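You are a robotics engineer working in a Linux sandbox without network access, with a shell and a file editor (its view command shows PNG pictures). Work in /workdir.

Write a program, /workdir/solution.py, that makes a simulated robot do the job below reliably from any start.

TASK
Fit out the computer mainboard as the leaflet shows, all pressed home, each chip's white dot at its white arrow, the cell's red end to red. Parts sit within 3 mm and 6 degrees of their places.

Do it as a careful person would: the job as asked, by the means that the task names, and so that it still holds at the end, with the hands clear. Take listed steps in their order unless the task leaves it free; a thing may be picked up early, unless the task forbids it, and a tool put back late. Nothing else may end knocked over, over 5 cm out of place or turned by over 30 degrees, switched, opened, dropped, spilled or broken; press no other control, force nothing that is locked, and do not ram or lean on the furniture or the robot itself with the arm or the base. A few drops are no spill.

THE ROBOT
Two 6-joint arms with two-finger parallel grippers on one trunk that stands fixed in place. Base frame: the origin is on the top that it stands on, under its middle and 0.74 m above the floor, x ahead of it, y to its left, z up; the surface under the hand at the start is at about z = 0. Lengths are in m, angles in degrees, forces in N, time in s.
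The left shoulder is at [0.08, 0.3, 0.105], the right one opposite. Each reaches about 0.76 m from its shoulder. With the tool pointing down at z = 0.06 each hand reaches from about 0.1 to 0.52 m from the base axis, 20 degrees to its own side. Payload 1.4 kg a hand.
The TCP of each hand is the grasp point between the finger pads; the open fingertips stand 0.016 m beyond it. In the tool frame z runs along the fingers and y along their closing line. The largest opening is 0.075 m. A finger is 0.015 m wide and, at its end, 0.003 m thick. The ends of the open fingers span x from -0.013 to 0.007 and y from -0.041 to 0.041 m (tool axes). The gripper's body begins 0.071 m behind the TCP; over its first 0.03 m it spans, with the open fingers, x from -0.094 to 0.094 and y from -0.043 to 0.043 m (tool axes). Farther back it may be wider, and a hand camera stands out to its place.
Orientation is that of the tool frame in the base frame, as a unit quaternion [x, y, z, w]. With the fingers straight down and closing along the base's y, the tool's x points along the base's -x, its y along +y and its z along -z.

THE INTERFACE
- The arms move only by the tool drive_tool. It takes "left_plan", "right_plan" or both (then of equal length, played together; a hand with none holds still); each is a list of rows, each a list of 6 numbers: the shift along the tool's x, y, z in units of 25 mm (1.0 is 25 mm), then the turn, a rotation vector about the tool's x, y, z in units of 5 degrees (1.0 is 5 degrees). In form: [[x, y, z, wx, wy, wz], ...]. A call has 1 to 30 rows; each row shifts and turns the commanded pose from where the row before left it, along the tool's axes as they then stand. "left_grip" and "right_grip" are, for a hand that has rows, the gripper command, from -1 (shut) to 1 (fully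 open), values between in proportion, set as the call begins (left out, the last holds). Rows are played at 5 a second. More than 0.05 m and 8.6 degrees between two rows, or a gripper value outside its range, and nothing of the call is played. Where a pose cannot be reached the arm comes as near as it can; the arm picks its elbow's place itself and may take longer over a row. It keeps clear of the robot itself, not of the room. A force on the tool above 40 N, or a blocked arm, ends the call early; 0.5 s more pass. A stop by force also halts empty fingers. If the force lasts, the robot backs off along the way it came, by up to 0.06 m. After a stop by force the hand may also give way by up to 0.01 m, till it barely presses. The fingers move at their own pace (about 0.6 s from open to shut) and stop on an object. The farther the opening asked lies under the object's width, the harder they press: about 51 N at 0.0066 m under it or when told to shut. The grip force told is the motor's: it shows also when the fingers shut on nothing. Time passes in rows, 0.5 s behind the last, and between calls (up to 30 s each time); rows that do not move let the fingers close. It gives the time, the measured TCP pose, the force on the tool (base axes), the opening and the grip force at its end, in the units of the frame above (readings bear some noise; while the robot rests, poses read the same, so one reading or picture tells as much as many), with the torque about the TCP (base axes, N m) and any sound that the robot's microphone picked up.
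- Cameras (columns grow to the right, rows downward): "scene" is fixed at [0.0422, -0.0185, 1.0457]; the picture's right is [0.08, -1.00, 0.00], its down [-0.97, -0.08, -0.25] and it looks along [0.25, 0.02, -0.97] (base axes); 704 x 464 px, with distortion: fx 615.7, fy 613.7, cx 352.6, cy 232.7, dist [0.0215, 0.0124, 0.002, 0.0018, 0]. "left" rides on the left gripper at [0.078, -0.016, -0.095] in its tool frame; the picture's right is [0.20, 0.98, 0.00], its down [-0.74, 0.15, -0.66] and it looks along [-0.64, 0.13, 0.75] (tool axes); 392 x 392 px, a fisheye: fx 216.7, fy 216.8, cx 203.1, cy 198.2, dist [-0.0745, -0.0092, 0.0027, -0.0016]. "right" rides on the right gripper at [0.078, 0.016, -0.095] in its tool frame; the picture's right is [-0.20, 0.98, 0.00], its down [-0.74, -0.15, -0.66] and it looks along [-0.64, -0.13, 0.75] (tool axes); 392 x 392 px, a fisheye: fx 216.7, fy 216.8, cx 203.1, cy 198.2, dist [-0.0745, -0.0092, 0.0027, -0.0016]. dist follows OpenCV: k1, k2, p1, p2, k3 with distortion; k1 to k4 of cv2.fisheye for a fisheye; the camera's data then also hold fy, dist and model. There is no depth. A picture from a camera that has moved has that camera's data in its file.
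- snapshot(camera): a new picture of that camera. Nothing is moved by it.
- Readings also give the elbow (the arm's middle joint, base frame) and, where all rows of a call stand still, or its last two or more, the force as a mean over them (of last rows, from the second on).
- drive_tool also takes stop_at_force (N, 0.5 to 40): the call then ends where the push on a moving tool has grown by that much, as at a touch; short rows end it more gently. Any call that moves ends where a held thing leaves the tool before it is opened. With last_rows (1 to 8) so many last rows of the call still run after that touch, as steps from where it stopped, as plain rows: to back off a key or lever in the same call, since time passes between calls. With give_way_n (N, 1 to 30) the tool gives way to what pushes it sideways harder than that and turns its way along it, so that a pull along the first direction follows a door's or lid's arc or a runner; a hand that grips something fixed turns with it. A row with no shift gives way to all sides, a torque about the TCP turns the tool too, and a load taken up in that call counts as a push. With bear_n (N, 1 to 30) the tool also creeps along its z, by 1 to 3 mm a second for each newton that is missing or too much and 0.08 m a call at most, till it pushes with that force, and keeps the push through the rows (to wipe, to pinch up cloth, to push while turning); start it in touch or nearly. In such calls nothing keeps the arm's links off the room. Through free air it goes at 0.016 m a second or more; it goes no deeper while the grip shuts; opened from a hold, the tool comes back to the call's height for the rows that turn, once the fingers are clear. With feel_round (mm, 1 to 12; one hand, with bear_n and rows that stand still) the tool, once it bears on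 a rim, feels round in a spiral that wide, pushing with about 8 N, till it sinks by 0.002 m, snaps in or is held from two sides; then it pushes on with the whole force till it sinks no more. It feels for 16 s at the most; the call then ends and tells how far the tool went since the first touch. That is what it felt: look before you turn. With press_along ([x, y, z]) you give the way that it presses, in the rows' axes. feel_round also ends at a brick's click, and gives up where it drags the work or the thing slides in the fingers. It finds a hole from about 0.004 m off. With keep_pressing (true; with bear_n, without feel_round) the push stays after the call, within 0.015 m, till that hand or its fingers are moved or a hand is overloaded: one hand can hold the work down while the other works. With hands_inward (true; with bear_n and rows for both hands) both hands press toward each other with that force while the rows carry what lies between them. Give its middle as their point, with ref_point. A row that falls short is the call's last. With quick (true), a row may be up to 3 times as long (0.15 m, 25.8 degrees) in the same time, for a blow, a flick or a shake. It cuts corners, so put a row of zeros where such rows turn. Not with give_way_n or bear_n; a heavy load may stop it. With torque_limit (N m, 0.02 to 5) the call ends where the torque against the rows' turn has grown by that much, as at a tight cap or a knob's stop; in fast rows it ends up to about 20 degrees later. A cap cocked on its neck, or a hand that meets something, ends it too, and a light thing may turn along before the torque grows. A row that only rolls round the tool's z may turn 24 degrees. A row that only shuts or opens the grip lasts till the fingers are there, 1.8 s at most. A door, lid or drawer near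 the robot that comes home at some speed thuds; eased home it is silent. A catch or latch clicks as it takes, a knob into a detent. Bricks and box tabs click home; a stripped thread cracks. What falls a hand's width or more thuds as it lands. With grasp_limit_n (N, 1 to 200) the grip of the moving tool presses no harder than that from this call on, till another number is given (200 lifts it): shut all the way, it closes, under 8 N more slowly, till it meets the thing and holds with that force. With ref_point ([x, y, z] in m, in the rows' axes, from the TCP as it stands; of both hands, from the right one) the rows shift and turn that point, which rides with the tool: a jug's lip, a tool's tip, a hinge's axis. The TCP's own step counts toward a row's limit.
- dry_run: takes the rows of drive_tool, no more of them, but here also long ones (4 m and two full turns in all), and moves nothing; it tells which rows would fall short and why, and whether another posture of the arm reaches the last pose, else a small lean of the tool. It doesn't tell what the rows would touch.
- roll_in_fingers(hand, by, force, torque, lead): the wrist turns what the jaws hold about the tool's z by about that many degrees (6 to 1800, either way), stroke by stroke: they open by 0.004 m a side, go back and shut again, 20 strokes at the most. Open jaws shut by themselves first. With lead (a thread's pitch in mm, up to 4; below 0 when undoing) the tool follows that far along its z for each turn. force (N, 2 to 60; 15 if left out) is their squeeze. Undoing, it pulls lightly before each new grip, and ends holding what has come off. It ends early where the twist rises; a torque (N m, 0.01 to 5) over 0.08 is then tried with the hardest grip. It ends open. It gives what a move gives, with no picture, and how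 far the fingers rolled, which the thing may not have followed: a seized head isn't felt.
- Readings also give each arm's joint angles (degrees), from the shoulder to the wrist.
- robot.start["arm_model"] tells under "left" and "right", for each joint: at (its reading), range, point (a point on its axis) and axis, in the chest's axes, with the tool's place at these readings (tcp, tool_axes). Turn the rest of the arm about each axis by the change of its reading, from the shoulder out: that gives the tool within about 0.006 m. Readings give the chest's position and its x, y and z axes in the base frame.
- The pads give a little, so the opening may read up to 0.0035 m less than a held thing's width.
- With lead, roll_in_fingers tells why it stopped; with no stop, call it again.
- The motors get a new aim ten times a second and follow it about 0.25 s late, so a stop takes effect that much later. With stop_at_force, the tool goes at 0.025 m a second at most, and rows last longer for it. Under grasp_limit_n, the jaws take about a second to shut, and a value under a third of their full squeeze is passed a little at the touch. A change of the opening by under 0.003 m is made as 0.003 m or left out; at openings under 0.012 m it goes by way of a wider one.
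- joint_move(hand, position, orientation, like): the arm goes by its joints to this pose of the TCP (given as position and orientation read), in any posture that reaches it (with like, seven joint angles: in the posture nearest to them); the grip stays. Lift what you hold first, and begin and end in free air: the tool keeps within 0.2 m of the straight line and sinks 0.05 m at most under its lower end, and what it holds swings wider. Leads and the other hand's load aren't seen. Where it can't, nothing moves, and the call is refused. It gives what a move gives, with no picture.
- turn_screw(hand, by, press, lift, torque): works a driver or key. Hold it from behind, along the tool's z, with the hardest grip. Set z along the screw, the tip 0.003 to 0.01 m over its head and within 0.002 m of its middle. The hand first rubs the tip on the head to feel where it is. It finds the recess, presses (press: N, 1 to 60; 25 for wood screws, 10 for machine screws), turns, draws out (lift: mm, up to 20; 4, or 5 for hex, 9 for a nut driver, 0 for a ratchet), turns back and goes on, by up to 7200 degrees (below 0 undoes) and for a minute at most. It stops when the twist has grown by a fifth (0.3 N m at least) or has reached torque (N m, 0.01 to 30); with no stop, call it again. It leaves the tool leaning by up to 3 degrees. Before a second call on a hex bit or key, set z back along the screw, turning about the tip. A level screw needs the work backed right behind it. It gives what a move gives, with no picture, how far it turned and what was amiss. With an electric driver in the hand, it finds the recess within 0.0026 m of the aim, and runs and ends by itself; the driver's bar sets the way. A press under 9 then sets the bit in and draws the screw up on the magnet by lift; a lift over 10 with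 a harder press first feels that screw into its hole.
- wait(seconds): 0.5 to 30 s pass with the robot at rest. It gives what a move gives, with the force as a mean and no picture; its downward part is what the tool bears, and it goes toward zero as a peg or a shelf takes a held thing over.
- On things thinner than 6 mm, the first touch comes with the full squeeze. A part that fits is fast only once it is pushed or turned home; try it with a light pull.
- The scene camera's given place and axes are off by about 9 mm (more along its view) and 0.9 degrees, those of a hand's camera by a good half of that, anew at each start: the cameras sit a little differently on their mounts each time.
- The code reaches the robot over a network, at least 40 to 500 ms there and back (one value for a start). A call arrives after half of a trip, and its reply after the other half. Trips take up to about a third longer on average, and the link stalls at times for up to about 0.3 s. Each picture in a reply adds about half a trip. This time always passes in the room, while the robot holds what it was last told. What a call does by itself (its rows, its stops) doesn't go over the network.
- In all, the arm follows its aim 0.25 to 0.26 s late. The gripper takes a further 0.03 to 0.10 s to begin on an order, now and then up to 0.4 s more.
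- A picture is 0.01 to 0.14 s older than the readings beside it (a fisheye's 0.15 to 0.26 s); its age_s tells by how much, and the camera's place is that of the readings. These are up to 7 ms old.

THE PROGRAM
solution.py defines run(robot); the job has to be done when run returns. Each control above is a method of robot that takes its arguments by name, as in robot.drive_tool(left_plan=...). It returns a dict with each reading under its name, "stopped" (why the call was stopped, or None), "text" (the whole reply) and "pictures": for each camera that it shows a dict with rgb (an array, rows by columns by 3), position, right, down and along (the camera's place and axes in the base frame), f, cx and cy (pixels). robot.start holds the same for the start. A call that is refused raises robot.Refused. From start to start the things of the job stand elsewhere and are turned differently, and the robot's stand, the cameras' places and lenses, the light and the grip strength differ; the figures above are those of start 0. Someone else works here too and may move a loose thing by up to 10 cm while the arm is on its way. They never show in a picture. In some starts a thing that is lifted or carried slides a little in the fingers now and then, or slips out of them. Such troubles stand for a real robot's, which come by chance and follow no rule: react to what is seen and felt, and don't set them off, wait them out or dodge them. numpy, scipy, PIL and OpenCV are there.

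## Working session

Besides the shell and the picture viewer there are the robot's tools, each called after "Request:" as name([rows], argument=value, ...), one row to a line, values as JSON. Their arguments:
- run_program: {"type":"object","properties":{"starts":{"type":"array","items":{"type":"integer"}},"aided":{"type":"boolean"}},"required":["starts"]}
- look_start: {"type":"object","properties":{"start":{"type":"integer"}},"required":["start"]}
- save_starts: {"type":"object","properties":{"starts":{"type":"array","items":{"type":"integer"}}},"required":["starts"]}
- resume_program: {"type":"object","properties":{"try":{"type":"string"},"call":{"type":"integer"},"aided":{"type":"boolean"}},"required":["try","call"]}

Start 0 reads:
time: 0.0
left_position: [0.397, 0.2966, 0.1104]
left_orientation: [0.0, 1.0, -0.002, -0.012]
left_ft_force: [0.3, 0.6, 0.5]
left_moment: [-0.02, 0.0, 0.01]
left_opening: 0.075
left_gripper_force: 0.0
left_joint angles: [0.4, 25.8, 0.0, 76.4, 79.2, 89.8, 0.4]
left_elbow: [0.195, 0.2989, 0.3429]
right_position: [0.3976, -0.2965, 0.1187]
right_orientation: [0.0, 1.0, 0.003, -0.018]
right_ft_force: [-0.7, -0.1, 0.4]
right_moment: [0.0, 0.0, 0.01]
right_opening: 0.075
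right_gripper_force: 0.0
right_joint angles: [0.4, 26.6, 0.0, 73.5, 81.9, 89.7, 0.4]
right_elbow: [0.198, -0.2989, 0.3411]
chest position: [-0.0, -0.0001, 0.1051]
chest axes: [[1.0, 0.0, 0.0], [0.0, 1.0, 0.0], [0.0, 0.0, 1.0]]
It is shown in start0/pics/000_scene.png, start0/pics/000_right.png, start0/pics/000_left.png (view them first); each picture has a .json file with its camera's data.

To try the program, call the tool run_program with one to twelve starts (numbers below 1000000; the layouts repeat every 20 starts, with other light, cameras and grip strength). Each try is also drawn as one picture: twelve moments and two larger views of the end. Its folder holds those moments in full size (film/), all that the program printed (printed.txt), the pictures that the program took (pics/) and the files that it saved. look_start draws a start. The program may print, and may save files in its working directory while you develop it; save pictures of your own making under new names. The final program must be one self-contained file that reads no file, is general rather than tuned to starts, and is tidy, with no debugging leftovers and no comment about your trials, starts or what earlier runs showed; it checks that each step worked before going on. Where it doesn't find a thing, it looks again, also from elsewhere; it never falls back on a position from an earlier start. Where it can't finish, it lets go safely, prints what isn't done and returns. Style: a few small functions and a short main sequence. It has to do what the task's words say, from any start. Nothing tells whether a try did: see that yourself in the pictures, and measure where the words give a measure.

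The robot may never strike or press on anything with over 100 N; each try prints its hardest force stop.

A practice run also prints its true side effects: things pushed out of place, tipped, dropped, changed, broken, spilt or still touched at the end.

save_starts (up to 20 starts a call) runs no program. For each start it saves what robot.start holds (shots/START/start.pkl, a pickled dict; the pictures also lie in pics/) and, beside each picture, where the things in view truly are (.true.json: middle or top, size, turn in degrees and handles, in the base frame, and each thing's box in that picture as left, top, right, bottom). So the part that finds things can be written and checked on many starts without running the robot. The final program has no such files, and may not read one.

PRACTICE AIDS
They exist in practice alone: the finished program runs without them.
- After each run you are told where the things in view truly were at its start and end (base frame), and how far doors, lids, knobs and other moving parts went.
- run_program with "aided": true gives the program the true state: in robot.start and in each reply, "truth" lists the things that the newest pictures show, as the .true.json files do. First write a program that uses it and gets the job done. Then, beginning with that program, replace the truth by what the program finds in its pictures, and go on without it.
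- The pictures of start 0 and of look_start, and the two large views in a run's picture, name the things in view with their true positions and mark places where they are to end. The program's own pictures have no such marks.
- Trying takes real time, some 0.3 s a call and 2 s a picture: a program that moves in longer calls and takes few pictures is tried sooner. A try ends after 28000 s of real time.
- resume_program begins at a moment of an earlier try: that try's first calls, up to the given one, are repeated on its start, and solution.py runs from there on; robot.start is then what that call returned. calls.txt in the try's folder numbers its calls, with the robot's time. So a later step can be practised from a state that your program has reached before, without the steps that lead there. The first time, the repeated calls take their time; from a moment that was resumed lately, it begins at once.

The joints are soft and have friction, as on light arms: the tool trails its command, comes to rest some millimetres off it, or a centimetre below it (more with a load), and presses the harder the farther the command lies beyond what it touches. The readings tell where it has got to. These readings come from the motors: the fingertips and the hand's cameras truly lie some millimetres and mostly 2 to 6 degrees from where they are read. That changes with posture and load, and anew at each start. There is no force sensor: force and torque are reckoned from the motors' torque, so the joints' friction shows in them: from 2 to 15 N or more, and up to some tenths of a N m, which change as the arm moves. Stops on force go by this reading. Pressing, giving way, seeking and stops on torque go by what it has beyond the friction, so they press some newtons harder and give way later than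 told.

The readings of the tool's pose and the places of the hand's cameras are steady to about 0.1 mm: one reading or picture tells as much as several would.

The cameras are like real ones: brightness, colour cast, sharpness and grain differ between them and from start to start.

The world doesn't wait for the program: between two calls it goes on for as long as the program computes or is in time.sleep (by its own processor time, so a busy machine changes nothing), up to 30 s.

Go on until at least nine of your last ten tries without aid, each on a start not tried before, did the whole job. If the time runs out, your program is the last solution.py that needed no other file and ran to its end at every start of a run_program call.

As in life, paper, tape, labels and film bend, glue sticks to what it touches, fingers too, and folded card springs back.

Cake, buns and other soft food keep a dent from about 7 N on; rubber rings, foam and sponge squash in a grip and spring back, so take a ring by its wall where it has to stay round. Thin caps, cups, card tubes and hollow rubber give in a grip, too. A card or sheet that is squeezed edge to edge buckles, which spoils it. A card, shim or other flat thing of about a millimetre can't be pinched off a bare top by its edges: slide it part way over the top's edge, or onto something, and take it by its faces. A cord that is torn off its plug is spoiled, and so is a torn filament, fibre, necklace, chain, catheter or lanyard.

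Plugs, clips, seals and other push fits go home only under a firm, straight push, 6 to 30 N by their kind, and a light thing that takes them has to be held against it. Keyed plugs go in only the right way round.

```bash
cd /workdir; ls -laR . | head -50; nproc; free -g; python3 -c "import cv2, numpy, scipy; print(cv2.__version__, numpy.__version__, scipy.__version__)"; cat start0/pics/*.json
```

```text
.:
total 16
drwxr-xr-x  4 agent agent 4096 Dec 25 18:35 .
drwxr-xr-x 22 root  root  4096 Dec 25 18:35 ..
drwxr-xr-x  2 agent agent 4096 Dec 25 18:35 pics
drwxr-xr-x  3 agent agent 4096 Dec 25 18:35 start0

./pics:
total 8
drwxr-xr-x 2 agent agent 4096 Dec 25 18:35 .
drwxr-xr-x 4 agent agent 4096 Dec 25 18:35 ..

./start0:
total 12
drwxr-xr-x 3 agent agent 4096 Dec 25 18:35 .
drwxr-xr-x 4 agent agent 4096 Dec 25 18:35 ..
drwxr-xr-x 2 agent agent 4096 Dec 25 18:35 pics

./start0/pics:
total 860
drwxr-xr-x 2 agent agent   4096 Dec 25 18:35 .
drwxr-xr-x 3 agent agent   4096 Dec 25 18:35 ..
-rw-r--r-- 1 agent agent    276 Jan  1  1970 000_left.json
-rw-r--r-- 1 agent agent 198564 Jan  1  1970 000_left.png
-rw-r--r-- 1 agent agent    277 Jan  1  1970 000_right.json
-rw-r--r-- 1 agent agent 214145 Jan  1  1970 000_right.png
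-rw-r--r-- 1 agent agent    273 Jan  1  1970 000_scene.json
-rw-r--r-- 1 agent agent 440351 Jan  1  1970 000_scene.png
2
               total        used        free      shared  buff/cache   available
Mem:               3           0           3           0           0           3
Swap:              0           0           0
4.12.0 2.3.5 1.16.1
{"position": [0.3212, 0.2813, 0.2073], "right": [-0.2042, 0.9789, 0.0016], "down": [0.7547, 0.1563, 0.6372], "along": [0.6236, 0.1313, -0.7707], "f": 216.7, "cx": 203.1, "cy": 198.2, "fy": 216.8, "dist": [-0.0745, -0.0092, 0.0027, -0.0016], "model": "fisheye", "age_s": 0.215}{"position": [0.323, -0.2809, 0.2164], "right": [0.2024, 0.9793, -0.0023], "down": [0.761, -0.1558, 0.6298], "along": [0.6164, -0.1292, -0.7768], "f": 216.7, "cx": 203.1, "cy": 198.2, "fy": 216.8, "dist": [-0.0745, -0.0092, 0.0027, -0.0016], "model": "fisheye", "age_s": 0.225}{"position": [0.0422, -0.0185, 1.0457], "right": [0.0824, -0.9966, 0.0], "down": [-0.9657, -0.0799, -0.2471], "along": [0.2462, 0.0204, -0.969], "f": 615.7, "cx": 352.6, "cy": 232.7, "fy": 613.7, "dist": [0.0215, 0.0124, 0.002, 0.0018, 0], "model": "radial", "age_s": 0.05}
```

View /workdir/start0/pics/000_scene.png

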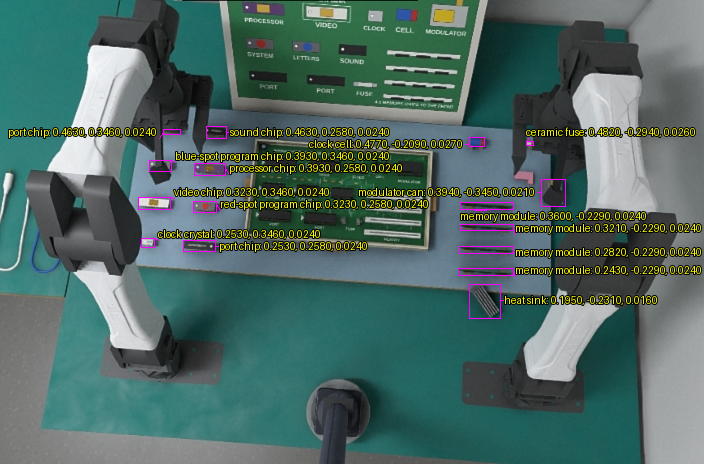

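View /workdir/start0/pics/000_right.png

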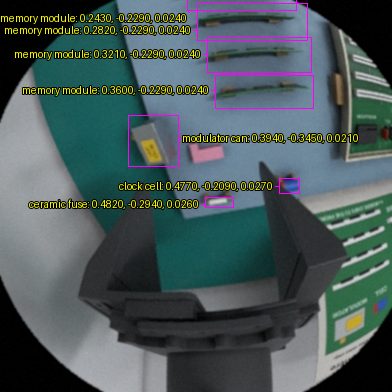

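View /workdir/start0/pics/000_left.png

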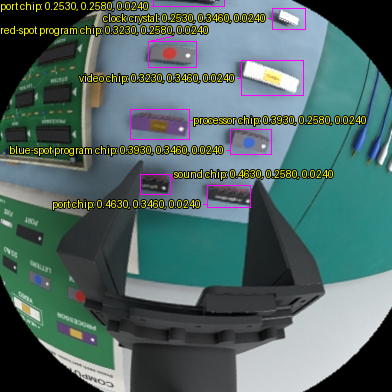

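Request:
save_starts(starts=[0,1,2,3,4,5,6,7,8,9,10,11,12,13,14,15,16,17,18,19])

```text
shots/0: start.pkl, pics/000_scene.true.json, pics/000_right.true.json, pics/000_left.true.json
shots/1: start.pkl, pics/000_scene.true.json, pics/000_right.true.json, pics/000_left.true.json
shots/2: start.pkl, pics/000_scene.true.json, pics/000_right.true.json, pics/000_left.true.json
shots/3: start.pkl, pics/000_scene.true.json, pics/000_right.true.json, pics/000_left.true.json
shots/4: start.pkl, pics/000_scene.true.json, pics/000_right.true.json, pics/000_left.true.json
shots/5: start.pkl, pics/000_scene.true.json, pics/000_right.true.json, pics/000_left.true.json
shots/6: start.pkl, pics/000_scene.true.json, pics/000_right.true.json, pics/000_left.true.json
shots/7: start.pkl, pics/000_scene.true.json, pics/000_right.true.json, pics/000_left.true.json
shots/8: start.pkl, pics/000_scene.true.json, pics/000_right.true.json, pics/000_left.true.json
shots/9: start.pkl, pics/000_scene.true.json, pics/000_right.true.json, pics/000_left.true.json
shots/10: start.pkl, pics/000_scene.true.json, pics/000_right.true.json, pics/000_left.true.json
shots/11: start.pkl, pics/000_scene.true.json, pics/000_right.true.json, pics/000_left.true.json
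shots/12: start.pkl, pics/000_scene.true.json, pics/000_right.true.json, pics/000_left.true.json
shots/13: start.pkl, pics/000_scene.true.json, pics/000_right.true.json, pics/000_left.true.json
shots/14: start.pkl, pics/000_scene.true.json, pics/000_right.true.json, pics/000_left.true.json
shots/15: start.pkl, pics/000_scene.true.json, pics/000_right.true.json, pics/000_left.true.json
shots/16: start.pkl, pics/000_scene.true.json, pics/000_right.true.json, pics/000_left.true.json
shots/17: start.pkl, pics/000_scene.true.json, pics/000_right.true.json, pics/000_left.true.json
shots/18: start.pkl, pics/000_scene.true.json, pics/000_right.true.json, pics/000_left.true.json
shots/19: start.pkl, pics/000_scene.true.json, pics/000_right.true.json, pics/000_left.true.json
```

Request:
look_start(start=1)

```text
time: 0.0
left_position: [0.3974, 0.2965, 0.1104]
left_orientation: [0.0, 1.0, -0.003, -0.012]
left_ft_force: [0.5, -0.3, 0.2]
left_moment: [-0.02, -0.01, 0.0]
left_opening: 0.0751
left_gripper_force: 0.1
left_joint angles: [0.4, 25.8, 0.0, 76.4, 79.2, 89.6, 0.4]
left_elbow: [0.195, 0.2989, 0.3431]
right_position: [0.397, -0.2959, 0.1185]
right_orientation: [0.002, 1.0, 0.004, -0.018]
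right_ft_force: [-0.1, 0.0, -0.4]
right_moment: [0.05, 0.01, -0.02]
right_opening: 0.0751
right_gripper_force: 0.0
right_joint angles: [0.4, 26.5, 0.0, 73.6, 81.9, 89.5, 0.5]
right_elbow: [0.1978, -0.299, 0.341]
chest position: [0.0001, -0.0001, 0.1049]
chest axes: [[1.0, 0.0, 0.0], [0.0, 1.0, 0.0], [0.0, 0.0, 1.0]]
pictures: runs/002_start1/pics/000_scene.png, runs/002_start1/pics/000_right.png, runs/002_start1/pics/000_left.png
```

```bash
cd /workdir; ls -R shots/0 runs; cat shots/0/pics/000_scene.true.json; python3 -c "
import pickle
d=pickle.load(open('shots/0/start.pkl','rb'))
for k,v in d.items():
    if k=='pictures':
        for c,p in v.items(): print(c,{a:(b.shape if a=='rgb' else b) for a,b in p.items()})
    else: print(k,v)
"
```

```text
runs:
002_start1

runs/002_start1:
pics

runs/002_start1/pics:
000_left.json
000_left.png
000_right.json
000_right.png
000_scene.json
000_scene.png

shots/0:
pics
start.pkl

shots/0/pics:
000_left.json
000_left.png
000_left.true.json
000_right.json
000_right.png
000_right.true.json
000_scene.json
000_scene.png
000_scene.true.json
{"time_s": 0.0, "things": [{"name": "processor chip", "centre": [0.393, 0.258, 0.024], "size": [0.052, 0.016, 0.008], "yaw": -90.0, "tilt": 0, "foot_top_z": [0.02, 0.028], "box": [194, 163, 225, 175]}, {"name": "video chip", "centre": [0.323, 0.346, 0.024], "size": [0.052, 0.016, 0.008], "yaw": -90.0, "tilt": 0, "foot_top_z": [0.02, 0.028], "box": [138, 197, 170, 209]}, {"name": "clock crystal", "centre": [0.253, 0.346, 0.024], "size": [0.019, 0.012, 0.008], "yaw": -90.0, "tilt": 0, "foot_top_z": [0.02, 0.028], "box": [141, 238, 154, 247]}, {"name": "red-spot program chip", "centre": [0.323, 0.258, 0.024], "size": [0.037, 0.016, 0.008], "yaw": -90.0, "tilt": 0, "foot_top_z": [0.02, 0.028], "box":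 [193, 201, 216, 212]}, {"name": "blue-spot program chip", "centre": [0.393, 0.346, 0.024], "size": [0.037, 0.016, 0.008], "yaw": -90.0, "tilt": 0, "foot_top_z": [0.02, 0.028], "box": [149, 160, 171, 171]}, {"name": "sound chip", "centre": [0.463, 0.258, 0.024], "size": [0.037, 0.016, 0.008], "yaw": -90.0, "tilt": 0, "foot_top_z": [0.02, 0.028], "box": [206, 126, 226, 138]}, {"name": "port chip", "centre": [0.463, 0.346, 0.024], "size": [0.052, 0.016, 0.008], "yaw": -90.0, "tilt": 0, "foot_top_z": [0.02, 0.028], "box": [163, 129, 180, 134]}, {"name": "port chip", "centre": [0.253, 0.258, 0.024], "size": [0.052, 0.016, 0.008], "yaw": 90.0, "tilt": 0, "foot_top_z": [0.02, 0.028], "box": [183, 240, 215, 251]}, {"name": "clock cell", "centre": [0.477, -0.209, 0.027], "size": [0.025, 0.014, 0.014], "yaw": -90.0, "tilt": 6, "foot_top_z": [0.019, 0.035], "box": [469, 137, 484, 146]}, {"name": "ceramic fuse", "centre": [0.482, -0.294, 0.026], "size": [0.032, 0.006, 0.006], "yaw": -90.0, "tilt": 11, "foot_top_z": [0.022, 0.03], "box": [526, 141, 533, 145]}, {"name": "modulator can", "centre": [0.394, -0.345, 0.021], "size": [0.044, 0.036, 0.024], "yaw": -175.0, "tilt": 21, "foot_top_z": [0.003, 0.039], "box": [541, 179, 565, 206]}, {"name": "memory module", "centre": [0.243, -0.229, 0.024], "size": [0.089, 0.004, 0.021], "yaw": -90.0, "tilt": 3, "foot_top_z": [0.014, 0.035], "box": [458, 268, 513, 275]}, {"name": "memory module", "centre": [0.282, -0.229, 0.024], "size": [0.089, 0.004, 0.021], "yaw": -90.0, "tilt": 3, "foot_top_z": [0.014, 0.035], "box": [459, 246, 513, 253]}, {"name": "memory module", "centre": [0.321, -0.229, 0.024], "size": [0.089, 0.004, 0.021], "yaw": -90.0, "tilt": 3, "foot_top_z": [0.014, 0.035], "box": [460, 224, 513, 230]}, {"name": "memory module", "centre":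 [0.36, -0.229, 0.024], "size": [0.089, 0.004, 0.021], "yaw": -90.0, "tilt": 3, "foot_top_z": [0.014, 0.035], "box": [460, 202, 513, 209]}, {"name": "heat sink", "centre": [0.195, -0.231, 0.016], "size": [0.057, 0.019, 0.018], "yaw": -139.0, "tilt": 15, "foot_top_z": [0.0, 0.031], "box": [469, 284, 500, 318]}]}stopped None
text time: 0.0
left_position: [0.397, 0.2966, 0.1104]
left_orientation: [0.0, 1.0, -0.002, -0.012]
left_ft_force: [0.3, 0.6, 0.5]
left_moment: [-0.02, 0.0, 0.01]
left_opening: 0.075
left_gripper_force: 0.0
left_joint angles: [0.4, 25.8, 0.0, 76.4, 79.2, 89.8, 0.4]
left_elbow: [0.195, 0.2989, 0.3429]
right_position: [0.3976, -0.2965, 0.1187]
right_orientation: [0.0, 1.0, 0.003, -0.018]
right_ft_force: [-0.7, -0.1, 0.4]
right_moment: [0.0, 0.0, 0.01]
right_opening: 0.075
right_gripper_force: 0.0
right_joint angles: [0.4, 26.6, 0.0, 73.5, 81.9, 89.7, 0.4]
right_elbow: [0.198, -0.2989, 0.3411]
chest position: [-0.0, -0.0001, 0.1051]
chest axes: [[1.0, 0.0, 0.0], [0.0, 1.0, 0.0], [0.0, 0.0, 1.0]]
time 0.0
left_position [0.397, 0.2966, 0.1104]
left_orientation [0.0, 1.0, -0.002, -0.012]
left_ft_force [0.3, 0.6, 0.5]
left_moment [-0.02, 0.0, 0.01]
left_opening 0.075
left_gripper_force 0.0
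left_joint angles [0.4, 25.8, 0.0, 76.4, 79.2, 89.8, 0.4]
left_elbow [0.195, 0.2989, 0.3429]
right_position [0.3976, -0.2965, 0.1187]
right_orientation [0.0, 1.0, 0.003, -0.018]
right_ft_force [-0.7, -0.1, 0.4]
right_moment [0.0, 0.0, 0.01]
right_opening 0.075
right_gripper_force 0.0
right_joint angles [0.4, 26.6, 0.0, 73.5, 81.9, 89.7, 0.4]
right_elbow [0.198, -0.2989, 0.3411]
chest position [-0.0, -0.0001, 0.1051]
chest axes [[1.0, 0.0, 0.0], [0.0, 1.0, 0.0], [0.0, 0.0, 1.0]]
scene {'position': array([ 0.0422, -0.0185,  1.0457]), 'right': array([ 0.0824, -0.9966,  0.    ]), 'down': array([-0.9657, -0.0799, -0.2471]), 'along': array([ 0.2462,  0.0204, -0.969 ]), 'f': 615.7, 'cx': 352.6, 'cy': 232.7, 'fy': 613.7, 'dist': array([0.0215, 0.0124, 0.002 , 0.0018, 0.    ]), 'model': 'radial', 'age_s': 0.05, 'rgb': (464, 704, 3)}
right {'position': array([ 0.323 , -0.2809,  0.2164]), 'right': array([ 0.2024,  0.9793, -0.0023]), 'down': array([ 0.761 , -0.1558,  0.6298]), 'along': array([ 0.6164, -0.1292, -0.7768]), 'f': 216.7, 'cx': 203.1, 'cy': 198.2, 'fy': 216.8, 'dist': array([-0.0745, -0.0092,  0.0027, -0.0016]), 'model': 'fisheye', 'age_s': 0.225, 'rgb': (392, 392, 3)}
left {'position': array([0.3212, 0.2813, 0.2073]), 'right': array([-0.2042,  0.9789,  0.0016]), 'down': array([0.7547, 0.1563, 0.6372]), 'along': array([ 0.6236,  0.1313, -0.7707]), 'f': 216.7, 'cx': 203.1, 'cy': 198.2, 'fy': 216.8, 'dist': array([-0.0745, -0.0092,  0.0027, -0.0016]), 'model': 'fisheye', 'age_s': 0.215, 'rgb': (392, 392, 3)}
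arm_model {'left': {'at': [0.4, 25.82, 0.0, 76.4, 79.22, 89.78, 0.42], 'range': [[-148.0, 173.0], [-88.0, 118.0], [0.0, 0.0], [2.0, 175.0], [-88.0, 88.0], [2.0, 178.0], [-118.0, 118.0]], 'point': [[0.06, 0.3, -0.0409], [0.08, 0.2998, 0.0], [0.08, 0.2998, 0.0], [0.195, 0.299, 0.2377], [0.4471, 0.2973, 0.2444], [0.4847, 0.297, 0.1695], [0.4444, 0.2972, 0.1352]], 'axis': [[0.0, 0.0, -1.0], [0.007, 1.0, 0.0], [0.0, 0.0, 0.0], [0.007, 1.0, 0.0], [0.007, 1.0, 0.0], [0.9997, -0.007, -0.0252], [0.0252, 0.0037, 0.9997]], 'slides': [False, False, False, False, False, False, False], 'tcp': [0.3971, 0.2967, 0.0053], 'tool_axes': [[-0.9997, -0.0004, 0.0252], [-0.0005, 1.0, -0.0037], [-0.0252, -0.0037, -0.9997]]}, 'right': {'at': [0.4, 26.62, 0.0, 73.48, 81.89, 89.7, 0.4], 'range': [[-148.0, 173.0], [-88.0, 118.0], [0.0, 0.0], [2.0, 175.0], [-88.0, 88.0], [2.0, 178.0], [-118.0, 118.0]], 'point': [[0.06, -0.3, -0.0409], [0.08, -0.2998, 0.0], [0.08, -0.2998, 0.0], [0.1983, -0.299, 0.2361], [0.45, -0.2973, 0.2522], [0.4869, -0.2971, 0.1768], [0.4462, -0.2971, 0.1429]], 'axis': [[0.0, 0.0, 1.0], [-0.0069, 1.0, 0.0], [0.0, 0.0, 0.0], [-0.0069, 1.0, 0.0], [-0.0069, 1.0, 0.0], [-0.9994, -0.0069, 0.0347], [-0.0348, 0.005, -0.9994]], 'slides': [False, False, False, False, False, False, False], 'tcp': [0.3977, -0.2965, 0.0135], 'tool_axes': [[-0.9994, 0.0001, 0.0348], [0.0003, 1.0, 0.0049], [-0.0348, 0.005, -0.9994]]}}
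```

View /workdir/runs/002_start1/pics/000_scene.png

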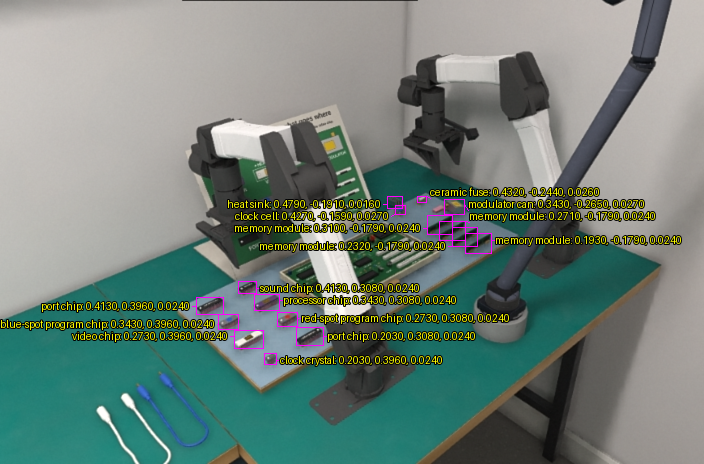

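```bash
cd /workdir; mkdir -p tmp; cat > tmp/mont.py <<'E'
import pickle, numpy as np, cv2, json
for g in range(5):
    ims=[]
    for s in range(g*4,g*4+4):
        d=pickle.load(open(f'shots/{s}/start.pkl','rb'))
        p=d['pictures']['scene']
        im=p['rgb'][:,:,::-1].copy()
        print(s,im.shape,p['position'],p['along'],p['f'], d['left_position'], d['right_position'], d['chest position'], [ (d['pictures'][c]['rgb'].shape, d['pictures'][c]['f'], d['pictures'][c]['model']) for c in ('left','right')])
        im=cv2.resize(im,(880,580))
        cv2.putText(im,str(s),(10,30),0,1,(0,0,255),2)
        ims.append(im)
    cv2.imwrite(f'tmp/m{g}.png',np.vstack([np.hstack(ims[:2]),np.hstack(ims[2:])]))
E
python3 tmp/mont.py
```

```text
0 (464, 704, 3) [ 0.0422 -0.0185  1.0457] [ 0.2462  0.0204 -0.969 ] 615.7 [0.397, 0.2966, 0.1104] [0.3976, -0.2965, 0.1187] [-0.0, -0.0001, 0.1051] [((392, 392, 3), 216.7, 'fisheye'), ((392, 392, 3), 216.7, 'fisheye')]
1 (464, 704, 3) [-0.5036  0.8219  0.773 ] [ 0.6421 -0.5745 -0.5076] 615.7 [0.3974, 0.2965, 0.1104] [0.397, -0.2959, 0.1185] [0.0001, -0.0001, 0.1049] [((392, 392, 3), 216.7, 'fisheye'), ((392, 392, 3), 216.7, 'fisheye')]
2 (464, 704, 3) [ 0.0076 -0.2612  1.017 ] [ 0.2822  0.1464 -0.9481] 521.0 [0.3967, 0.2966, 0.11] [0.3982, -0.297, 0.1181] [0.0, -0.0002, 0.105] [((392, 392, 3), 216.7, 'fisheye'), ((392, 392, 3), 216.7, 'fisheye')]
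3 (464, 704, 3) [ 0.005  -0.0686  1.0662] [ 0.2625  0.0934 -0.9604] 552.2 [0.3967, 0.2969, 0.1102] [0.397, -0.2966, 0.1187] [0.0001, -0.0, 0.105] [((392, 392, 3), 216.7, 'fisheye'), ((392, 392, 3), 216.7, 'fisheye')]
4 (464, 704, 3) [-0.0687  0.4695  0.8565] [ 0.3623 -0.4839 -0.7966] 543.6 [0.397, 0.2966, 0.1096] [0.3974, -0.2966, 0.118] [-0.0, 0.0, 0.105] [((392, 392, 3), 216.7, 'fisheye'), ((392, 392, 3), 216.7, 'fisheye')]
5 (464, 704, 3) [-0.0428  0.3742  0.8537] [ 0.3228 -0.5104 -0.7971] 615.7 [0.3978, 0.2966, 0.1078] [0.3974, -0.2969, 0.1181] [-0.0001, 0.0, 0.1051] [((392, 392, 3), 216.7, 'fisheye'), ((392, 392, 3), 216.7, 'fisheye')]
6 (464, 704, 3) [-0.309   0.6033  1.1361] [ 0.4465 -0.4485 -0.7743] 615.7 [0.3973, 0.2962, 0.1224] [0.399, -0.2963, 0.1268] [0.0, -0.0001, 0.105] [((392, 392, 3), 216.7, 'fisheye'), ((392, 392, 3), 216.7, 'fisheye')]
7 (464, 704, 3) [-0.0288 -0.0959  1.0201] [ 0.3002  0.1324 -0.9446] 536.0 [0.3971, 0.2967, 0.1006] [0.3986, -0.2966, 0.117] [-0.0001, 0.0002, 0.1049] [((392, 392, 3), 216.7, 'fisheye'), ((392, 392, 3), 216.7, 'fisheye')]
8 (464, 704, 3) [-0.3166  0.6037  1.0907] [ 0.4638 -0.4597 -0.7573] 615.7 [0.3959, 0.2965, 0.1103] [0.3968, -0.2965, 0.1185] [0.0001, -0.0, 0.105] [((392, 392, 3), 216.7, 'fisheye'), ((392, 392, 3), 216.7, 'fisheye')]
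9 (464, 704, 3) [-0.0929  0.455   0.8606] [ 0.3864 -0.4684 -0.7945] 560.2 [0.3934, 0.2969, 0.1151] [0.3947, -0.2965, 0.1221] [-0.0002, -0.0, 0.1048] [((392, 392, 3), 216.7, 'fisheye'), ((392, 392, 3), 216.7, 'fisheye')]
10 (464, 704, 3) [0.0767 0.0117 1.0389] [ 0.2083  0.0267 -0.9777] 583.1 [0.3976, 0.2962, 0.1103] [0.397, -0.2967, 0.1186] [0.0, -0.0, 0.1051] [((392, 392, 3), 216.7, 'fisheye'), ((392, 392, 3), 216.7, 'fisheye')]
11 (464, 704, 3) [-0.0382  0.0331  0.9921] [ 0.3643 -0.0448 -0.9302] 615.7 [0.3954, 0.2964, 0.1232] [0.3992, -0.2964, 0.1273] [0.0001, -0.0001, 0.105] [((392, 392, 3), 216.7, 'fisheye'), ((392, 392, 3), 216.7, 'fisheye')]
12 (464, 704, 3) [ 0.0316 -0.      1.0417] [ 0.2548  0.0422 -0.9661] 593.6 [0.3957, 0.297, 0.1016] [0.3984, -0.2957, 0.1241] [0.0001, 0.0, 0.1051] [((392, 392, 3), 216.7, 'fisheye'), ((392, 392, 3), 216.7, 'fisheye')]
13 (464, 704, 3) [-0.1598  0.3228  0.8687] [ 0.377  -0.4391 -0.8155] 611.9 [0.3977, 0.2965, 0.1095] [0.3969, -0.2972, 0.1181] [-0.0002, -0.0001, 0.105] [((392, 392, 3), 216.7, 'fisheye'), ((392, 392, 3), 216.7, 'fisheye')]
14 (464, 704, 3) [ 0.0069 -0.1054  1.0373] [ 0.2526  0.1311 -0.9586] 526.1 [0.3979, 0.2969, 0.1103] [0.3973, -0.2967, 0.1189] [-0.0, 0.0, 0.1049] [((392, 392, 3), 216.7, 'fisheye'), ((392, 392, 3), 216.7, 'fisheye')]
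15 (464, 704, 3) [ 0.0322 -0.0628  1.0398] [ 0.2325  0.0891 -0.9685] 533.6 [0.3928, 0.2964, 0.1116] [0.398, -0.297, 0.1183] [-0.0, 0.0001, 0.1049] [((392, 392, 3), 216.7, 'fisheye'), ((392, 392, 3), 216.7, 'fisheye')]
16 (464, 704, 3) [-0.0054 -0.059   1.0645] [ 0.2718  0.084  -0.9587] 576.4 [0.3979, 0.2963, 0.1095] [0.3975, -0.2965, 0.1181] [-0.0001, 0.0001, 0.1049] [((392, 392, 3), 216.7, 'fisheye'), ((392, 392, 3), 216.7, 'fisheye')]
17 (464, 704, 3) [-0.1023  0.6497  1.1943] [ 0.2479 -0.4862 -0.838 ] 615.7 [0.3983, 0.2964, 0.1073] [0.3979, -0.2966, 0.1181] [-0.0001, -0.0, 0.1048] [((392, 392, 3), 216.7, 'fisheye'), ((392, 392, 3), 216.7, 'fisheye')]
18 (464, 704, 3) [0.091  0.0249 1.0937] [ 0.2097 -0.018  -0.9776] 615.7 [0.3964, 0.2965, 0.1097] [0.3978, -0.297, 0.1176] [0.0, 0.0002, 0.105] [((392, 392, 3), 216.7, 'fisheye'), ((392, 392, 3), 216.7, 'fisheye')]
19 (464, 704, 3) [ 0.0298 -0.0899  1.0586] [ 0.2332  0.1165 -0.9654] 514.0 [0.398, 0.2964, 0.1101] [0.3973, -0.2968, 0.1183] [-0.0, 0.0002, 0.1049] [((392, 392, 3), 216.7, 'fisheye'), ((392, 392, 3), 216.7, 'fisheye')]
```

View /workdir/tmp/m0.png

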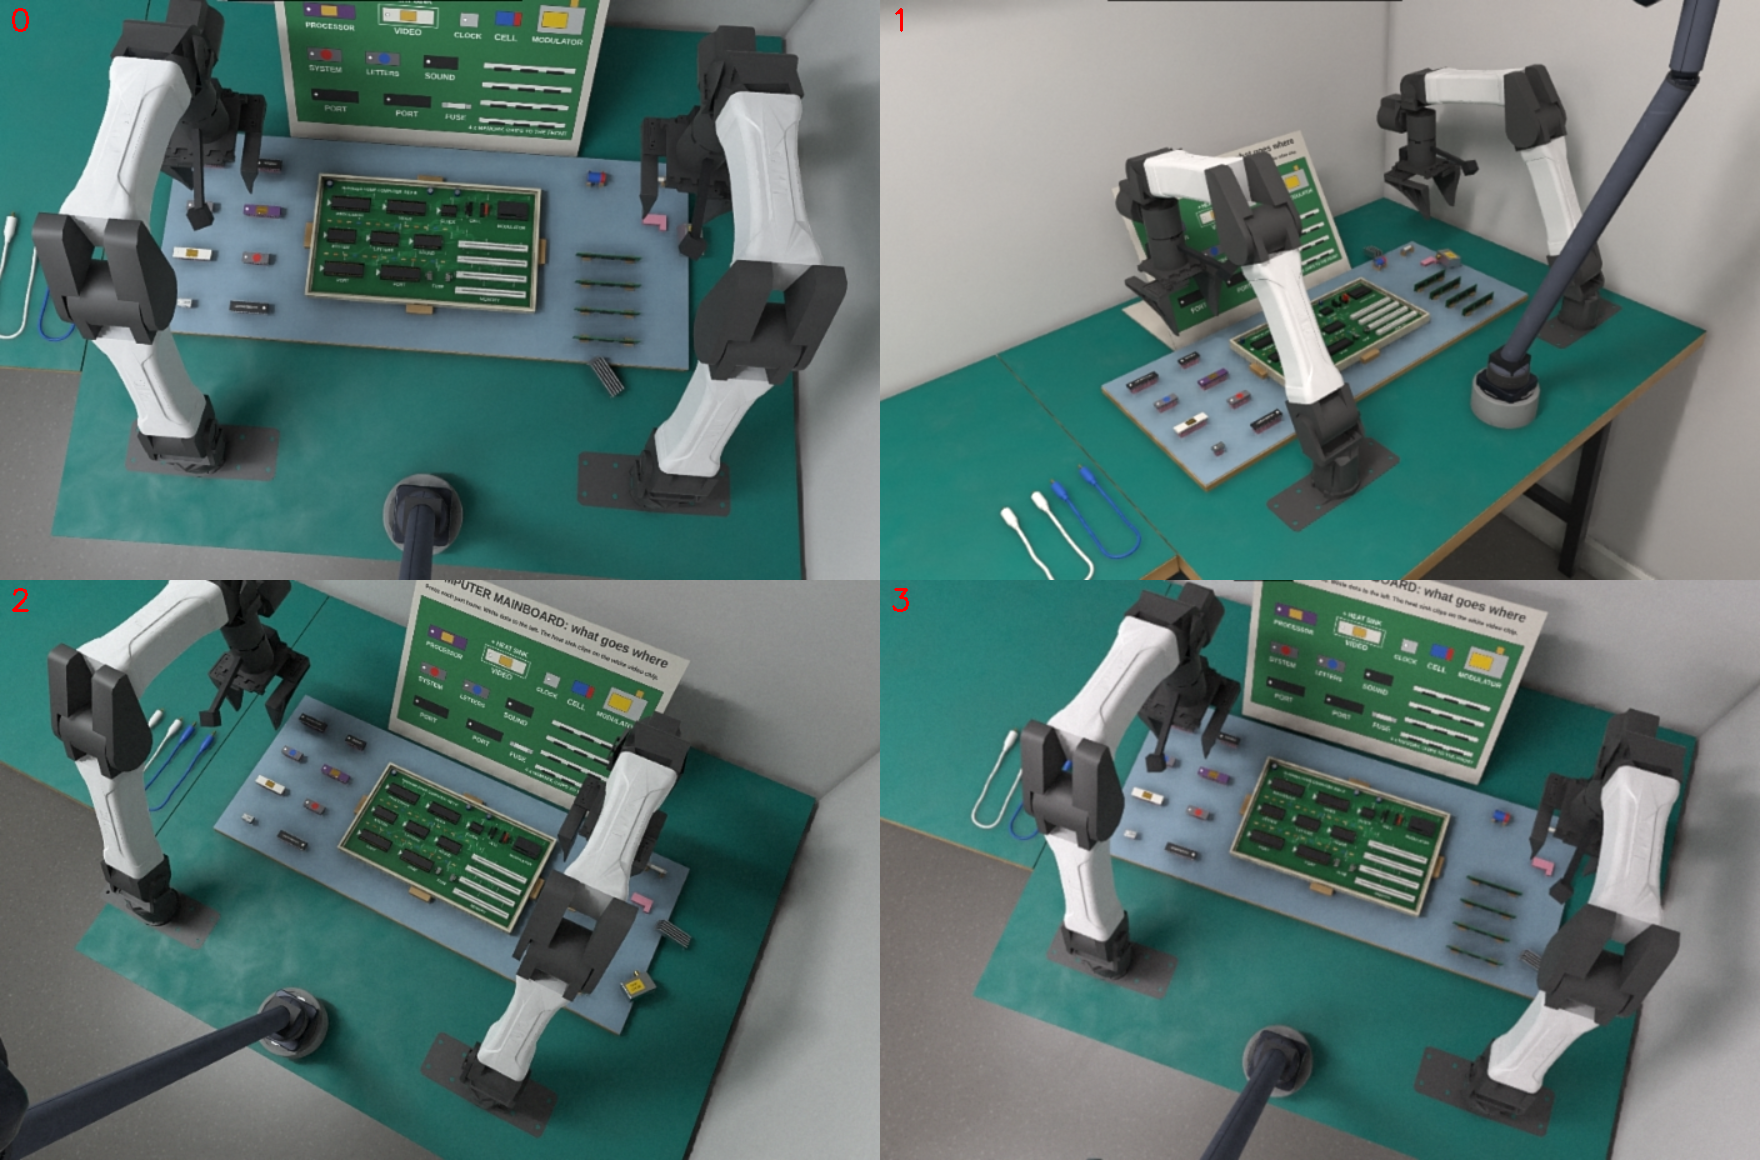

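```bash
cd /workdir; cat > tmp/tr.py <<'E'
import json,glob
for s in range(20):
    th={}
    for c in ('scene','left','right'):
        for t in json.load(open(f'shots/{s}/pics/000_{c}.true.json'))['things']:
            th[(t['name'],tuple(t['centre']))]=t
    print('---',s,len(th))
    for t in sorted(th.values(),key=lambda t:t['name']):
        if s<3 or t['name'] in ('processor chip','heat sink','modulator can','clock cell','ceramic fuse') : print('  ',t['name'],t['centre'],t['size'],t['yaw'],t['tilt'],t['foot_top_z'],{k:v for k,v in t.items() if k not in('name','centre','size','yaw','tilt','foot_top_z','box')} or '')
E
python3 tmp/tr.py
```

```text
--- 0 16
   blue-spot program chip [0.393, 0.346, 0.024] [0.037, 0.016, 0.008] -90.0 0 [0.02, 0.028] 
   ceramic fuse [0.482, -0.294, 0.026] [0.032, 0.006, 0.006] -90.0 11 [0.022, 0.03] 
   clock cell [0.477, -0.209, 0.027] [0.025, 0.014, 0.014] -90.0 6 [0.019, 0.035] 
   clock crystal [0.253, 0.346, 0.024] [0.019, 0.012, 0.008] -90.0 0 [0.02, 0.028] 
   heat sink [0.195, -0.231, 0.016] [0.057, 0.019, 0.018] -139.0 15 [0.0, 0.031] 
   memory module [0.243, -0.229, 0.024] [0.089, 0.004, 0.021] -90.0 3 [0.014, 0.035] 
   memory module [0.282, -0.229, 0.024] [0.089, 0.004, 0.021] -90.0 3 [0.014, 0.035] 
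   memory module [0.321, -0.229, 0.024] [0.089, 0.004, 0.021] -90.0 3 [0.014, 0.035] 
   memory module [0.36, -0.229, 0.024] [0.089, 0.004, 0.021] -90.0 3 [0.014, 0.035] 
   modulator can [0.394, -0.345, 0.021] [0.044, 0.036, 0.024] -175.0 21 [0.003, 0.039] 
   port chip [0.463, 0.346, 0.024] [0.052, 0.016, 0.008] -90.0 0 [0.02, 0.028] 
   port chip [0.253, 0.258, 0.024] [0.052, 0.016, 0.008] 90.0 0 [0.02, 0.028] 
   processor chip [0.393, 0.258, 0.024] [0.052, 0.016, 0.008] -90.0 0 [0.02, 0.028] 
   red-spot program chip [0.323, 0.258, 0.024] [0.037, 0.016, 0.008] -90.0 0 [0.02, 0.028] 
   sound chip [0.463, 0.258, 0.024] [0.037, 0.016, 0.008] -90.0 0 [0.02, 0.028] 
   video chip [0.323, 0.346, 0.024] [0.052, 0.016, 0.008] -90.0 0 [0.02, 0.028] 
--- 1 16
   blue-spot program chip [0.343, 0.396, 0.024] [0.037, 0.016, 0.008] -90.0 0 [0.02, 0.028] 
   ceramic fuse [0.432, -0.244, 0.026] [0.032, 0.006, 0.006] -90.0 11 [0.022, 0.03] 
   clock cell [0.427, -0.159, 0.027] [0.025, 0.014, 0.014] -90.0 6 [0.019, 0.035] 
   clock crystal [0.203, 0.396, 0.024] [0.019, 0.012, 0.008] -90.0 0 [0.02, 0.028] 
   heat sink [0.479, -0.191, 0.016] [0.057, 0.019, 0.018] 160.0 15 [0.0, 0.032] 
   memory module [0.193, -0.179, 0.024] [0.089, 0.004, 0.021] -90.0 3 [0.014, 0.035] 
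   memory module [0.232, -0.179, 0.024] [0.089, 0.004, 0.021] -90.0 3 [0.014, 0.035] 
   memory module [0.271, -0.179, 0.024] [0.089, 0.004, 0.021] -90.0 3 [0.014, 0.035] 
   memory module [0.31, -0.179, 0.024] [0.089, 0.004, 0.021] -90.0 3 [0.014, 0.035] 
   modulator can [0.343, -0.265, 0.027] [0.044, 0.036, 0.024] -15.0 6 [0.013, 0.041] 
   port chip [0.413, 0.396, 0.024] [0.052, 0.016, 0.008] -90.0 0 [0.02, 0.028] 
   port chip [0.203, 0.308, 0.024] [0.052, 0.016, 0.008] 90.0 0 [0.02, 0.028] 
   processor chip [0.343, 0.308, 0.024] [0.052, 0.016, 0.008] -90.0 0 [0.02, 0.028] 
   red-spot program chip [0.273, 0.308, 0.024] [0.037, 0.016, 0.008] -90.0 0 [0.02, 0.028] 
   sound chip [0.413, 0.308, 0.024] [0.037, 0.016, 0.008] -90.0 0 [0.02, 0.028] 
   video chip [0.273, 0.396, 0.024] [0.052, 0.016, 0.008] -90.0 0 [0.02, 0.028] 
--- 2 16
   blue-spot program chip [0.393, 0.246, 0.024] [0.037, 0.016, 0.008] -90.0 0 [0.02, 0.028] 
   ceramic fuse [0.482, -0.394, 0.026] [0.032, 0.006, 0.006] -90.0 11 [0.022, 0.03] 
   clock cell [0.477, -0.309, 0.027] [0.025, 0.014, 0.014] -90.0 6 [0.019, 0.035] 
   clock crystal [0.253, 0.246, 0.024] [0.019, 0.012, 0.008] -90.0 0 [0.02, 0.028] 
   heat sink [0.395, -0.457, 0.016] [0.057, 0.019, 0.018] -93.0 15 [0.0, 0.032] 
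   memory module [0.243, -0.329, 0.024] [0.089, 0.004, 0.021] -90.0 3 [0.014, 0.035] 
   memory module [0.282, -0.329, 0.024] [0.089, 0.004, 0.021] -90.0 3 [0.014, 0.035] 
   memory module [0.321, -0.329, 0.024] [0.089, 0.004, 0.021] -90.0 3 [0.014, 0.035] 
   memory module [0.36, -0.329, 0.024] [0.089, 0.004, 0.021] -90.0 3 [0.014, 0.035] 
   modulator can [0.291, -0.436, 0.023] [0.044, 0.036, 0.024] -39.0 13 [0.007, 0.039] 
   port chip [0.463, 0.246, 0.024] [0.052, 0.016, 0.008] -90.0 0 [0.02, 0.028] 
   port chip [0.253, 0.158, 0.024] [0.052, 0.016, 0.008] 90.0 0 [0.02, 0.028] 
   processor chip [0.393, 0.158, 0.024] [0.052, 0.016, 0.008] -90.0 0 [0.02, 0.028] 
   red-spot program chip [0.323, 0.158, 0.024] [0.037, 0.016, 0.008] -90.0 0 [0.02, 0.028] 
   sound chip [0.463, 0.158, 0.024] [0.037, 0.016, 0.008] -90.0 0 [0.02, 0.028] 
   video chip [0.323, 0.246, 0.024] [0.052, 0.016, 0.008] -90.0 0 [0.02, 0.028] 
--- 3 16
   ceramic fuse [0.482, -0.294, 0.026] [0.032, 0.006, 0.006] -90.0 11 [0.022, 0.03] 
   clock cell [0.477, -0.209, 0.027] [0.025, 0.014, 0.014] -90.0 6 [0.019, 0.035] 
   heat sink [0.263, -0.325, 0.021] [0.057, 0.019, 0.018] -105.0 4 [0.01, 0.032] 
   modulator can [0.451, -0.401, 0.012] [0.044, 0.036, 0.024] -131.0 180 [0.0, 0.024] 
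   processor chip [0.393, 0.258, 0.024] [0.052, 0.016, 0.008] -90.0 0 [0.02, 0.028] 
--- 4 16
   ceramic fuse [0.482, -0.294, 0.026] [0.032, 0.006, 0.006] -90.0 11 [0.022, 0.03] 
   clock cell [0.477, -0.209, 0.027] [0.025, 0.014, 0.014] -90.0 6 [0.019, 0.035] 
   heat sink [0.394, -0.252, 0.023] [0.057, 0.019, 0.018] 86.0 0 [0.014, 0.032] 
   modulator can [0.312, -0.326, 0.023] [0.044, 0.036, 0.024] 144.0 13 [0.007, 0.039] 
   processor chip [0.393, 0.258, 0.024] [0.052, 0.016, 0.008] -90.0 0 [0.02, 0.028] 
--- 5 16
   ceramic fuse [0.482, -0.394, 0.026] [0.032, 0.006, 0.006] -90.0 11 [0.022, 0.03] 
   clock cell [0.477, -0.309, 0.027] [0.025, 0.014, 0.014] -90.0 6 [0.019, 0.035] 
   heat sink [0.187, -0.409, 0.01] [0.057, 0.019, 0.018] -74.0 90 [0.0, 0.019] 
   modulator can [0.358, -0.438, 0.023] [0.044, 0.036, 0.024] 118.0 13 [0.007, 0.039] 
   processor chip [0.393, 0.158, 0.024] [0.052, 0.016, 0.008] -90.0 0 [0.02, 0.028] 
--- 6 16
   ceramic fuse [0.482, -0.294, 0.026] [0.032, 0.006, 0.006] -90.0 11 [0.022, 0.03] 
   clock cell [0.477, -0.209, 0.027] [0.025, 0.014, 0.014] -90.0 6 [0.019, 0.035] 
   heat sink [0.288, -0.34, 0.02] [0.057, 0.019, 0.018] 153.0 15 [0.007, 0.034] 
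   modulator can [0.503, -0.356, 0.013] [0.044, 0.036, 0.024] 5.0 6 [-0.001, 0.027] 
   processor chip [0.393, 0.258, 0.024] [0.052, 0.016, 0.008] -90.0 0 [0.02, 0.028] 
--- 7 16
   ceramic fuse [0.482, -0.294, 0.026] [0.032, 0.006, 0.006] -90.0 11 [0.022, 0.03] 
   clock cell [0.477, -0.209, 0.027] [0.025, 0.014, 0.014] -90.0 6 [0.019, 0.035] 
   heat sink [0.525, -0.296, 0.01] [0.057, 0.019, 0.018] 84.0 90 [0.0, 0.019] 
   modulator can [0.263, -0.321, 0.023] [0.044, 0.036, 0.024] 101.0 13 [0.007, 0.039] 
   processor chip [0.393, 0.258, 0.024] [0.052, 0.016, 0.008] -90.0 0 [0.02, 0.028] 
--- 8 16
   ceramic fuse [0.482, -0.294, 0.026] [0.032, 0.006, 0.006] -90.0 11 [0.022, 0.03] 
   clock cell [0.477, -0.209, 0.027] [0.025, 0.014, 0.014] -90.0 6 [0.019, 0.035] 
   heat sink [0.282, -0.36, 0.01] [0.057, 0.019, 0.018] 10.0 90 [0.0, 0.019] 
   modulator can [0.404, -0.275, 0.027] [0.044, 0.036, 0.024] -81.0 6 [0.013, 0.041] 
   processor chip [0.393, 0.258, 0.024] [0.052, 0.016, 0.008] -90.0 0 [0.02, 0.028] 
--- 9 16
   ceramic fuse [0.482, -0.294, 0.026] [0.032, 0.006, 0.006] -90.0 11 [0.022, 0.03] 
   clock cell [0.477, -0.209, 0.027] [0.025, 0.014, 0.014] -90.0 6 [0.019, 0.035] 
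   heat sink [0.219, -0.06, 0.02] [0.057, 0.019, 0.018] 24.0 7 [0.008, 0.032] 
   modulator can [0.402, -0.254, 0.023] [0.044, 0.036, 0.024] -6.0 13 [0.007, 0.039] 
   processor chip [0.393, 0.258, 0.024] [0.052, 0.016, 0.008] -90.0 0 [0.02, 0.028] 
--- 10 16
   ceramic fuse [0.482, -0.244, 0.026] [0.032, 0.006, 0.006] -90.0 11 [0.022, 0.03] 
   clock cell [0.477, -0.159, 0.027] [0.025, 0.014, 0.014] -90.0 6 [0.019, 0.035] 
   heat sink [0.194, -0.148, 0.009] [0.057, 0.019, 0.018] 99.0 0 [0.0, 0.018] 
   modulator can [0.393, -0.272, 0.024] [0.044, 0.036, 0.024] 90.0 17 [0.007, 0.041] 
   processor chip [0.393, 0.308, 0.024] [0.052, 0.016, 0.008] -90.0 0 [0.02, 0.028] 
--- 11 16
   ceramic fuse [0.482, -0.294, 0.026] [0.032, 0.006, 0.006] -90.0 11 [0.022, 0.03] 
   clock cell [0.477, -0.209, 0.027] [0.025, 0.014, 0.014] -90.0 6 [0.019, 0.035] 
   heat sink [0.33, -0.318, 0.023] [0.057, 0.019, 0.018] 46.0 0 [0.014, 0.032] 
   modulator can [0.528, -0.253, 0.017] [0.044, 0.036, 0.024] 157.0 17 [-0.002, 0.036] 
   processor chip [0.393, 0.258, 0.024] [0.052, 0.016, 0.008] -90.0 0 [0.02, 0.028] 
--- 12 16
   ceramic fuse [0.482, -0.244, 0.026] [0.032, 0.006, 0.006] -90.0 11 [0.022, 0.03] 
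   clock cell [0.477, -0.159, 0.027] [0.025, 0.014, 0.014] -90.0 6 [0.019, 0.035] 
   heat sink [0.358, -0.303, 0.017] [0.057, 0.019, 0.018] 47.0 20 [-0.001, 0.034] 
   modulator can [0.188, -0.053, 0.009] [0.044, 0.036, 0.024] -166.0 13 [-0.007, 0.025] 
   processor chip [0.393, 0.308, 0.024] [0.052, 0.016, 0.008] -90.0 0 [0.02, 0.028] 
--- 13 16
   ceramic fuse [0.432, -0.394, 0.026] [0.032, 0.006, 0.006] -90.0 11 [0.022, 0.03] 
   clock cell [0.427, -0.309, 0.027] [0.025, 0.014, 0.014] -90.0 6 [0.019, 0.035] 
   heat sink [0.355, -0.356, 0.023] [0.057, 0.019, 0.018] 151.0 0 [0.014, 0.032] 
   modulator can [0.299, -0.455, 0.017] [0.044, 0.036, 0.024] -51.0 22 [-0.005, 0.039] 
   processor chip [0.343, 0.158, 0.024] [0.052, 0.016, 0.008] -90.0 0 [0.02, 0.028] 
--- 14 16
   ceramic fuse [0.482, -0.294, 0.026] [0.032, 0.006, 0.006] -90.0 11 [0.022, 0.03] 
   clock cell [0.477, -0.209, 0.027] [0.025, 0.014, 0.014] -90.0 6 [0.019, 0.035] 
   heat sink [0.256, -0.307, 0.023] [0.057, 0.019, 0.018] -21.0 0 [0.014, 0.032] 
   modulator can [0.345, -0.349, 0.019] [0.044, 0.036, 0.024] 39.0 26 [-0.004, 0.042] 
   processor chip [0.393, 0.258, 0.024] [0.052, 0.016, 0.008] -90.0 0 [0.02, 0.028] 
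--- 15 16
   ceramic fuse [0.482, -0.294, 0.026] [0.032, 0.006, 0.006] -90.0 11 [0.022, 0.03] 
   clock cell [0.477, -0.209, 0.027] [0.025, 0.014, 0.014] -90.0 6 [0.019, 0.035] 
   heat sink [0.532, -0.248, 0.009] [0.057, 0.019, 0.018] -102.0 0 [0.0, 0.018] 
   modulator can [0.337, -0.373, 0.009] [0.044, 0.036, 0.024] 116.0 13 [-0.007, 0.025] 
   processor chip [0.393, 0.258, 0.024] [0.052, 0.016, 0.008] -90.0 0 [0.02, 0.028] 
--- 16 16
   ceramic fuse [0.482, -0.294, 0.026] [0.032, 0.006, 0.006] -90.0 11 [0.022, 0.03] 
   clock cell [0.477, -0.209, 0.027] [0.025, 0.014, 0.014] -90.0 6 [0.019, 0.035] 
   heat sink [0.501, -0.353, 0.017] [0.057, 0.019, 0.018] 61.0 18 [-0.001, 0.034] 
   modulator can [0.279, -0.323, 0.023] [0.044, 0.036, 0.024] 123.0 13 [0.007, 0.039] 
   processor chip [0.393, 0.258, 0.024] [0.052, 0.016, 0.008] -90.0 0 [0.02, 0.028] 
--- 17 16
   ceramic fuse [0.432, -0.294, 0.026] [0.032, 0.006, 0.006] -90.0 11 [0.022, 0.03] 
   clock cell [0.427, -0.209, 0.027] [0.025, 0.014, 0.014] -90.0 6 [0.019, 0.035] 
   heat sink [0.368, -0.209, 0.023] [0.057, 0.019, 0.018] -90.0 0 [0.014, 0.032] 
   modulator can [0.352, -0.363, 0.018] [0.044, 0.036, 0.024] 2.0 90 [0.0, 0.036] 
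   processor chip [0.343, 0.258, 0.024] [0.052, 0.016, 0.008] -90.0 0 [0.02, 0.028] 
--- 18 16
   ceramic fuse [0.482, -0.294, 0.026] [0.032, 0.006, 0.006] -90.0 11 [0.022, 0.03] 
   clock cell [0.477, -0.209, 0.027] [0.025, 0.014, 0.014] -90.0 6 [0.019, 0.035] 
   heat sink [0.517, -0.354, 0.009] [0.057, 0.019, 0.018] 45.0 0 [0.0, 0.018] 
   modulator can [0.305, -0.317, 0.023] [0.044, 0.036, 0.024] 87.0 13 [0.007, 0.039] 
   processor chip [0.393, 0.258, 0.024] [0.052, 0.016, 0.008] -90.0 0 [0.02, 0.028] 
--- 19 16
   ceramic fuse [0.482, -0.294, 0.026] [0.032, 0.006, 0.006] -90.0 11 [0.022, 0.03] 
   clock cell [0.477, -0.209, 0.027] [0.025, 0.014, 0.014] -90.0 6 [0.019, 0.035] 
   heat sink [0.458, -0.364, 0.016] [0.057, 0.019, 0.018] 57.0 15 [0.0, 0.031] 
   modulator can [0.364, -0.347, 0.021] [0.044, 0.036, 0.024] -129.0 41 [-0.007, 0.048] 
   processor chip [0.393, 0.258, 0.024] [0.052, 0.016, 0.008] -90.0 0 [0.02, 0.028] 
```

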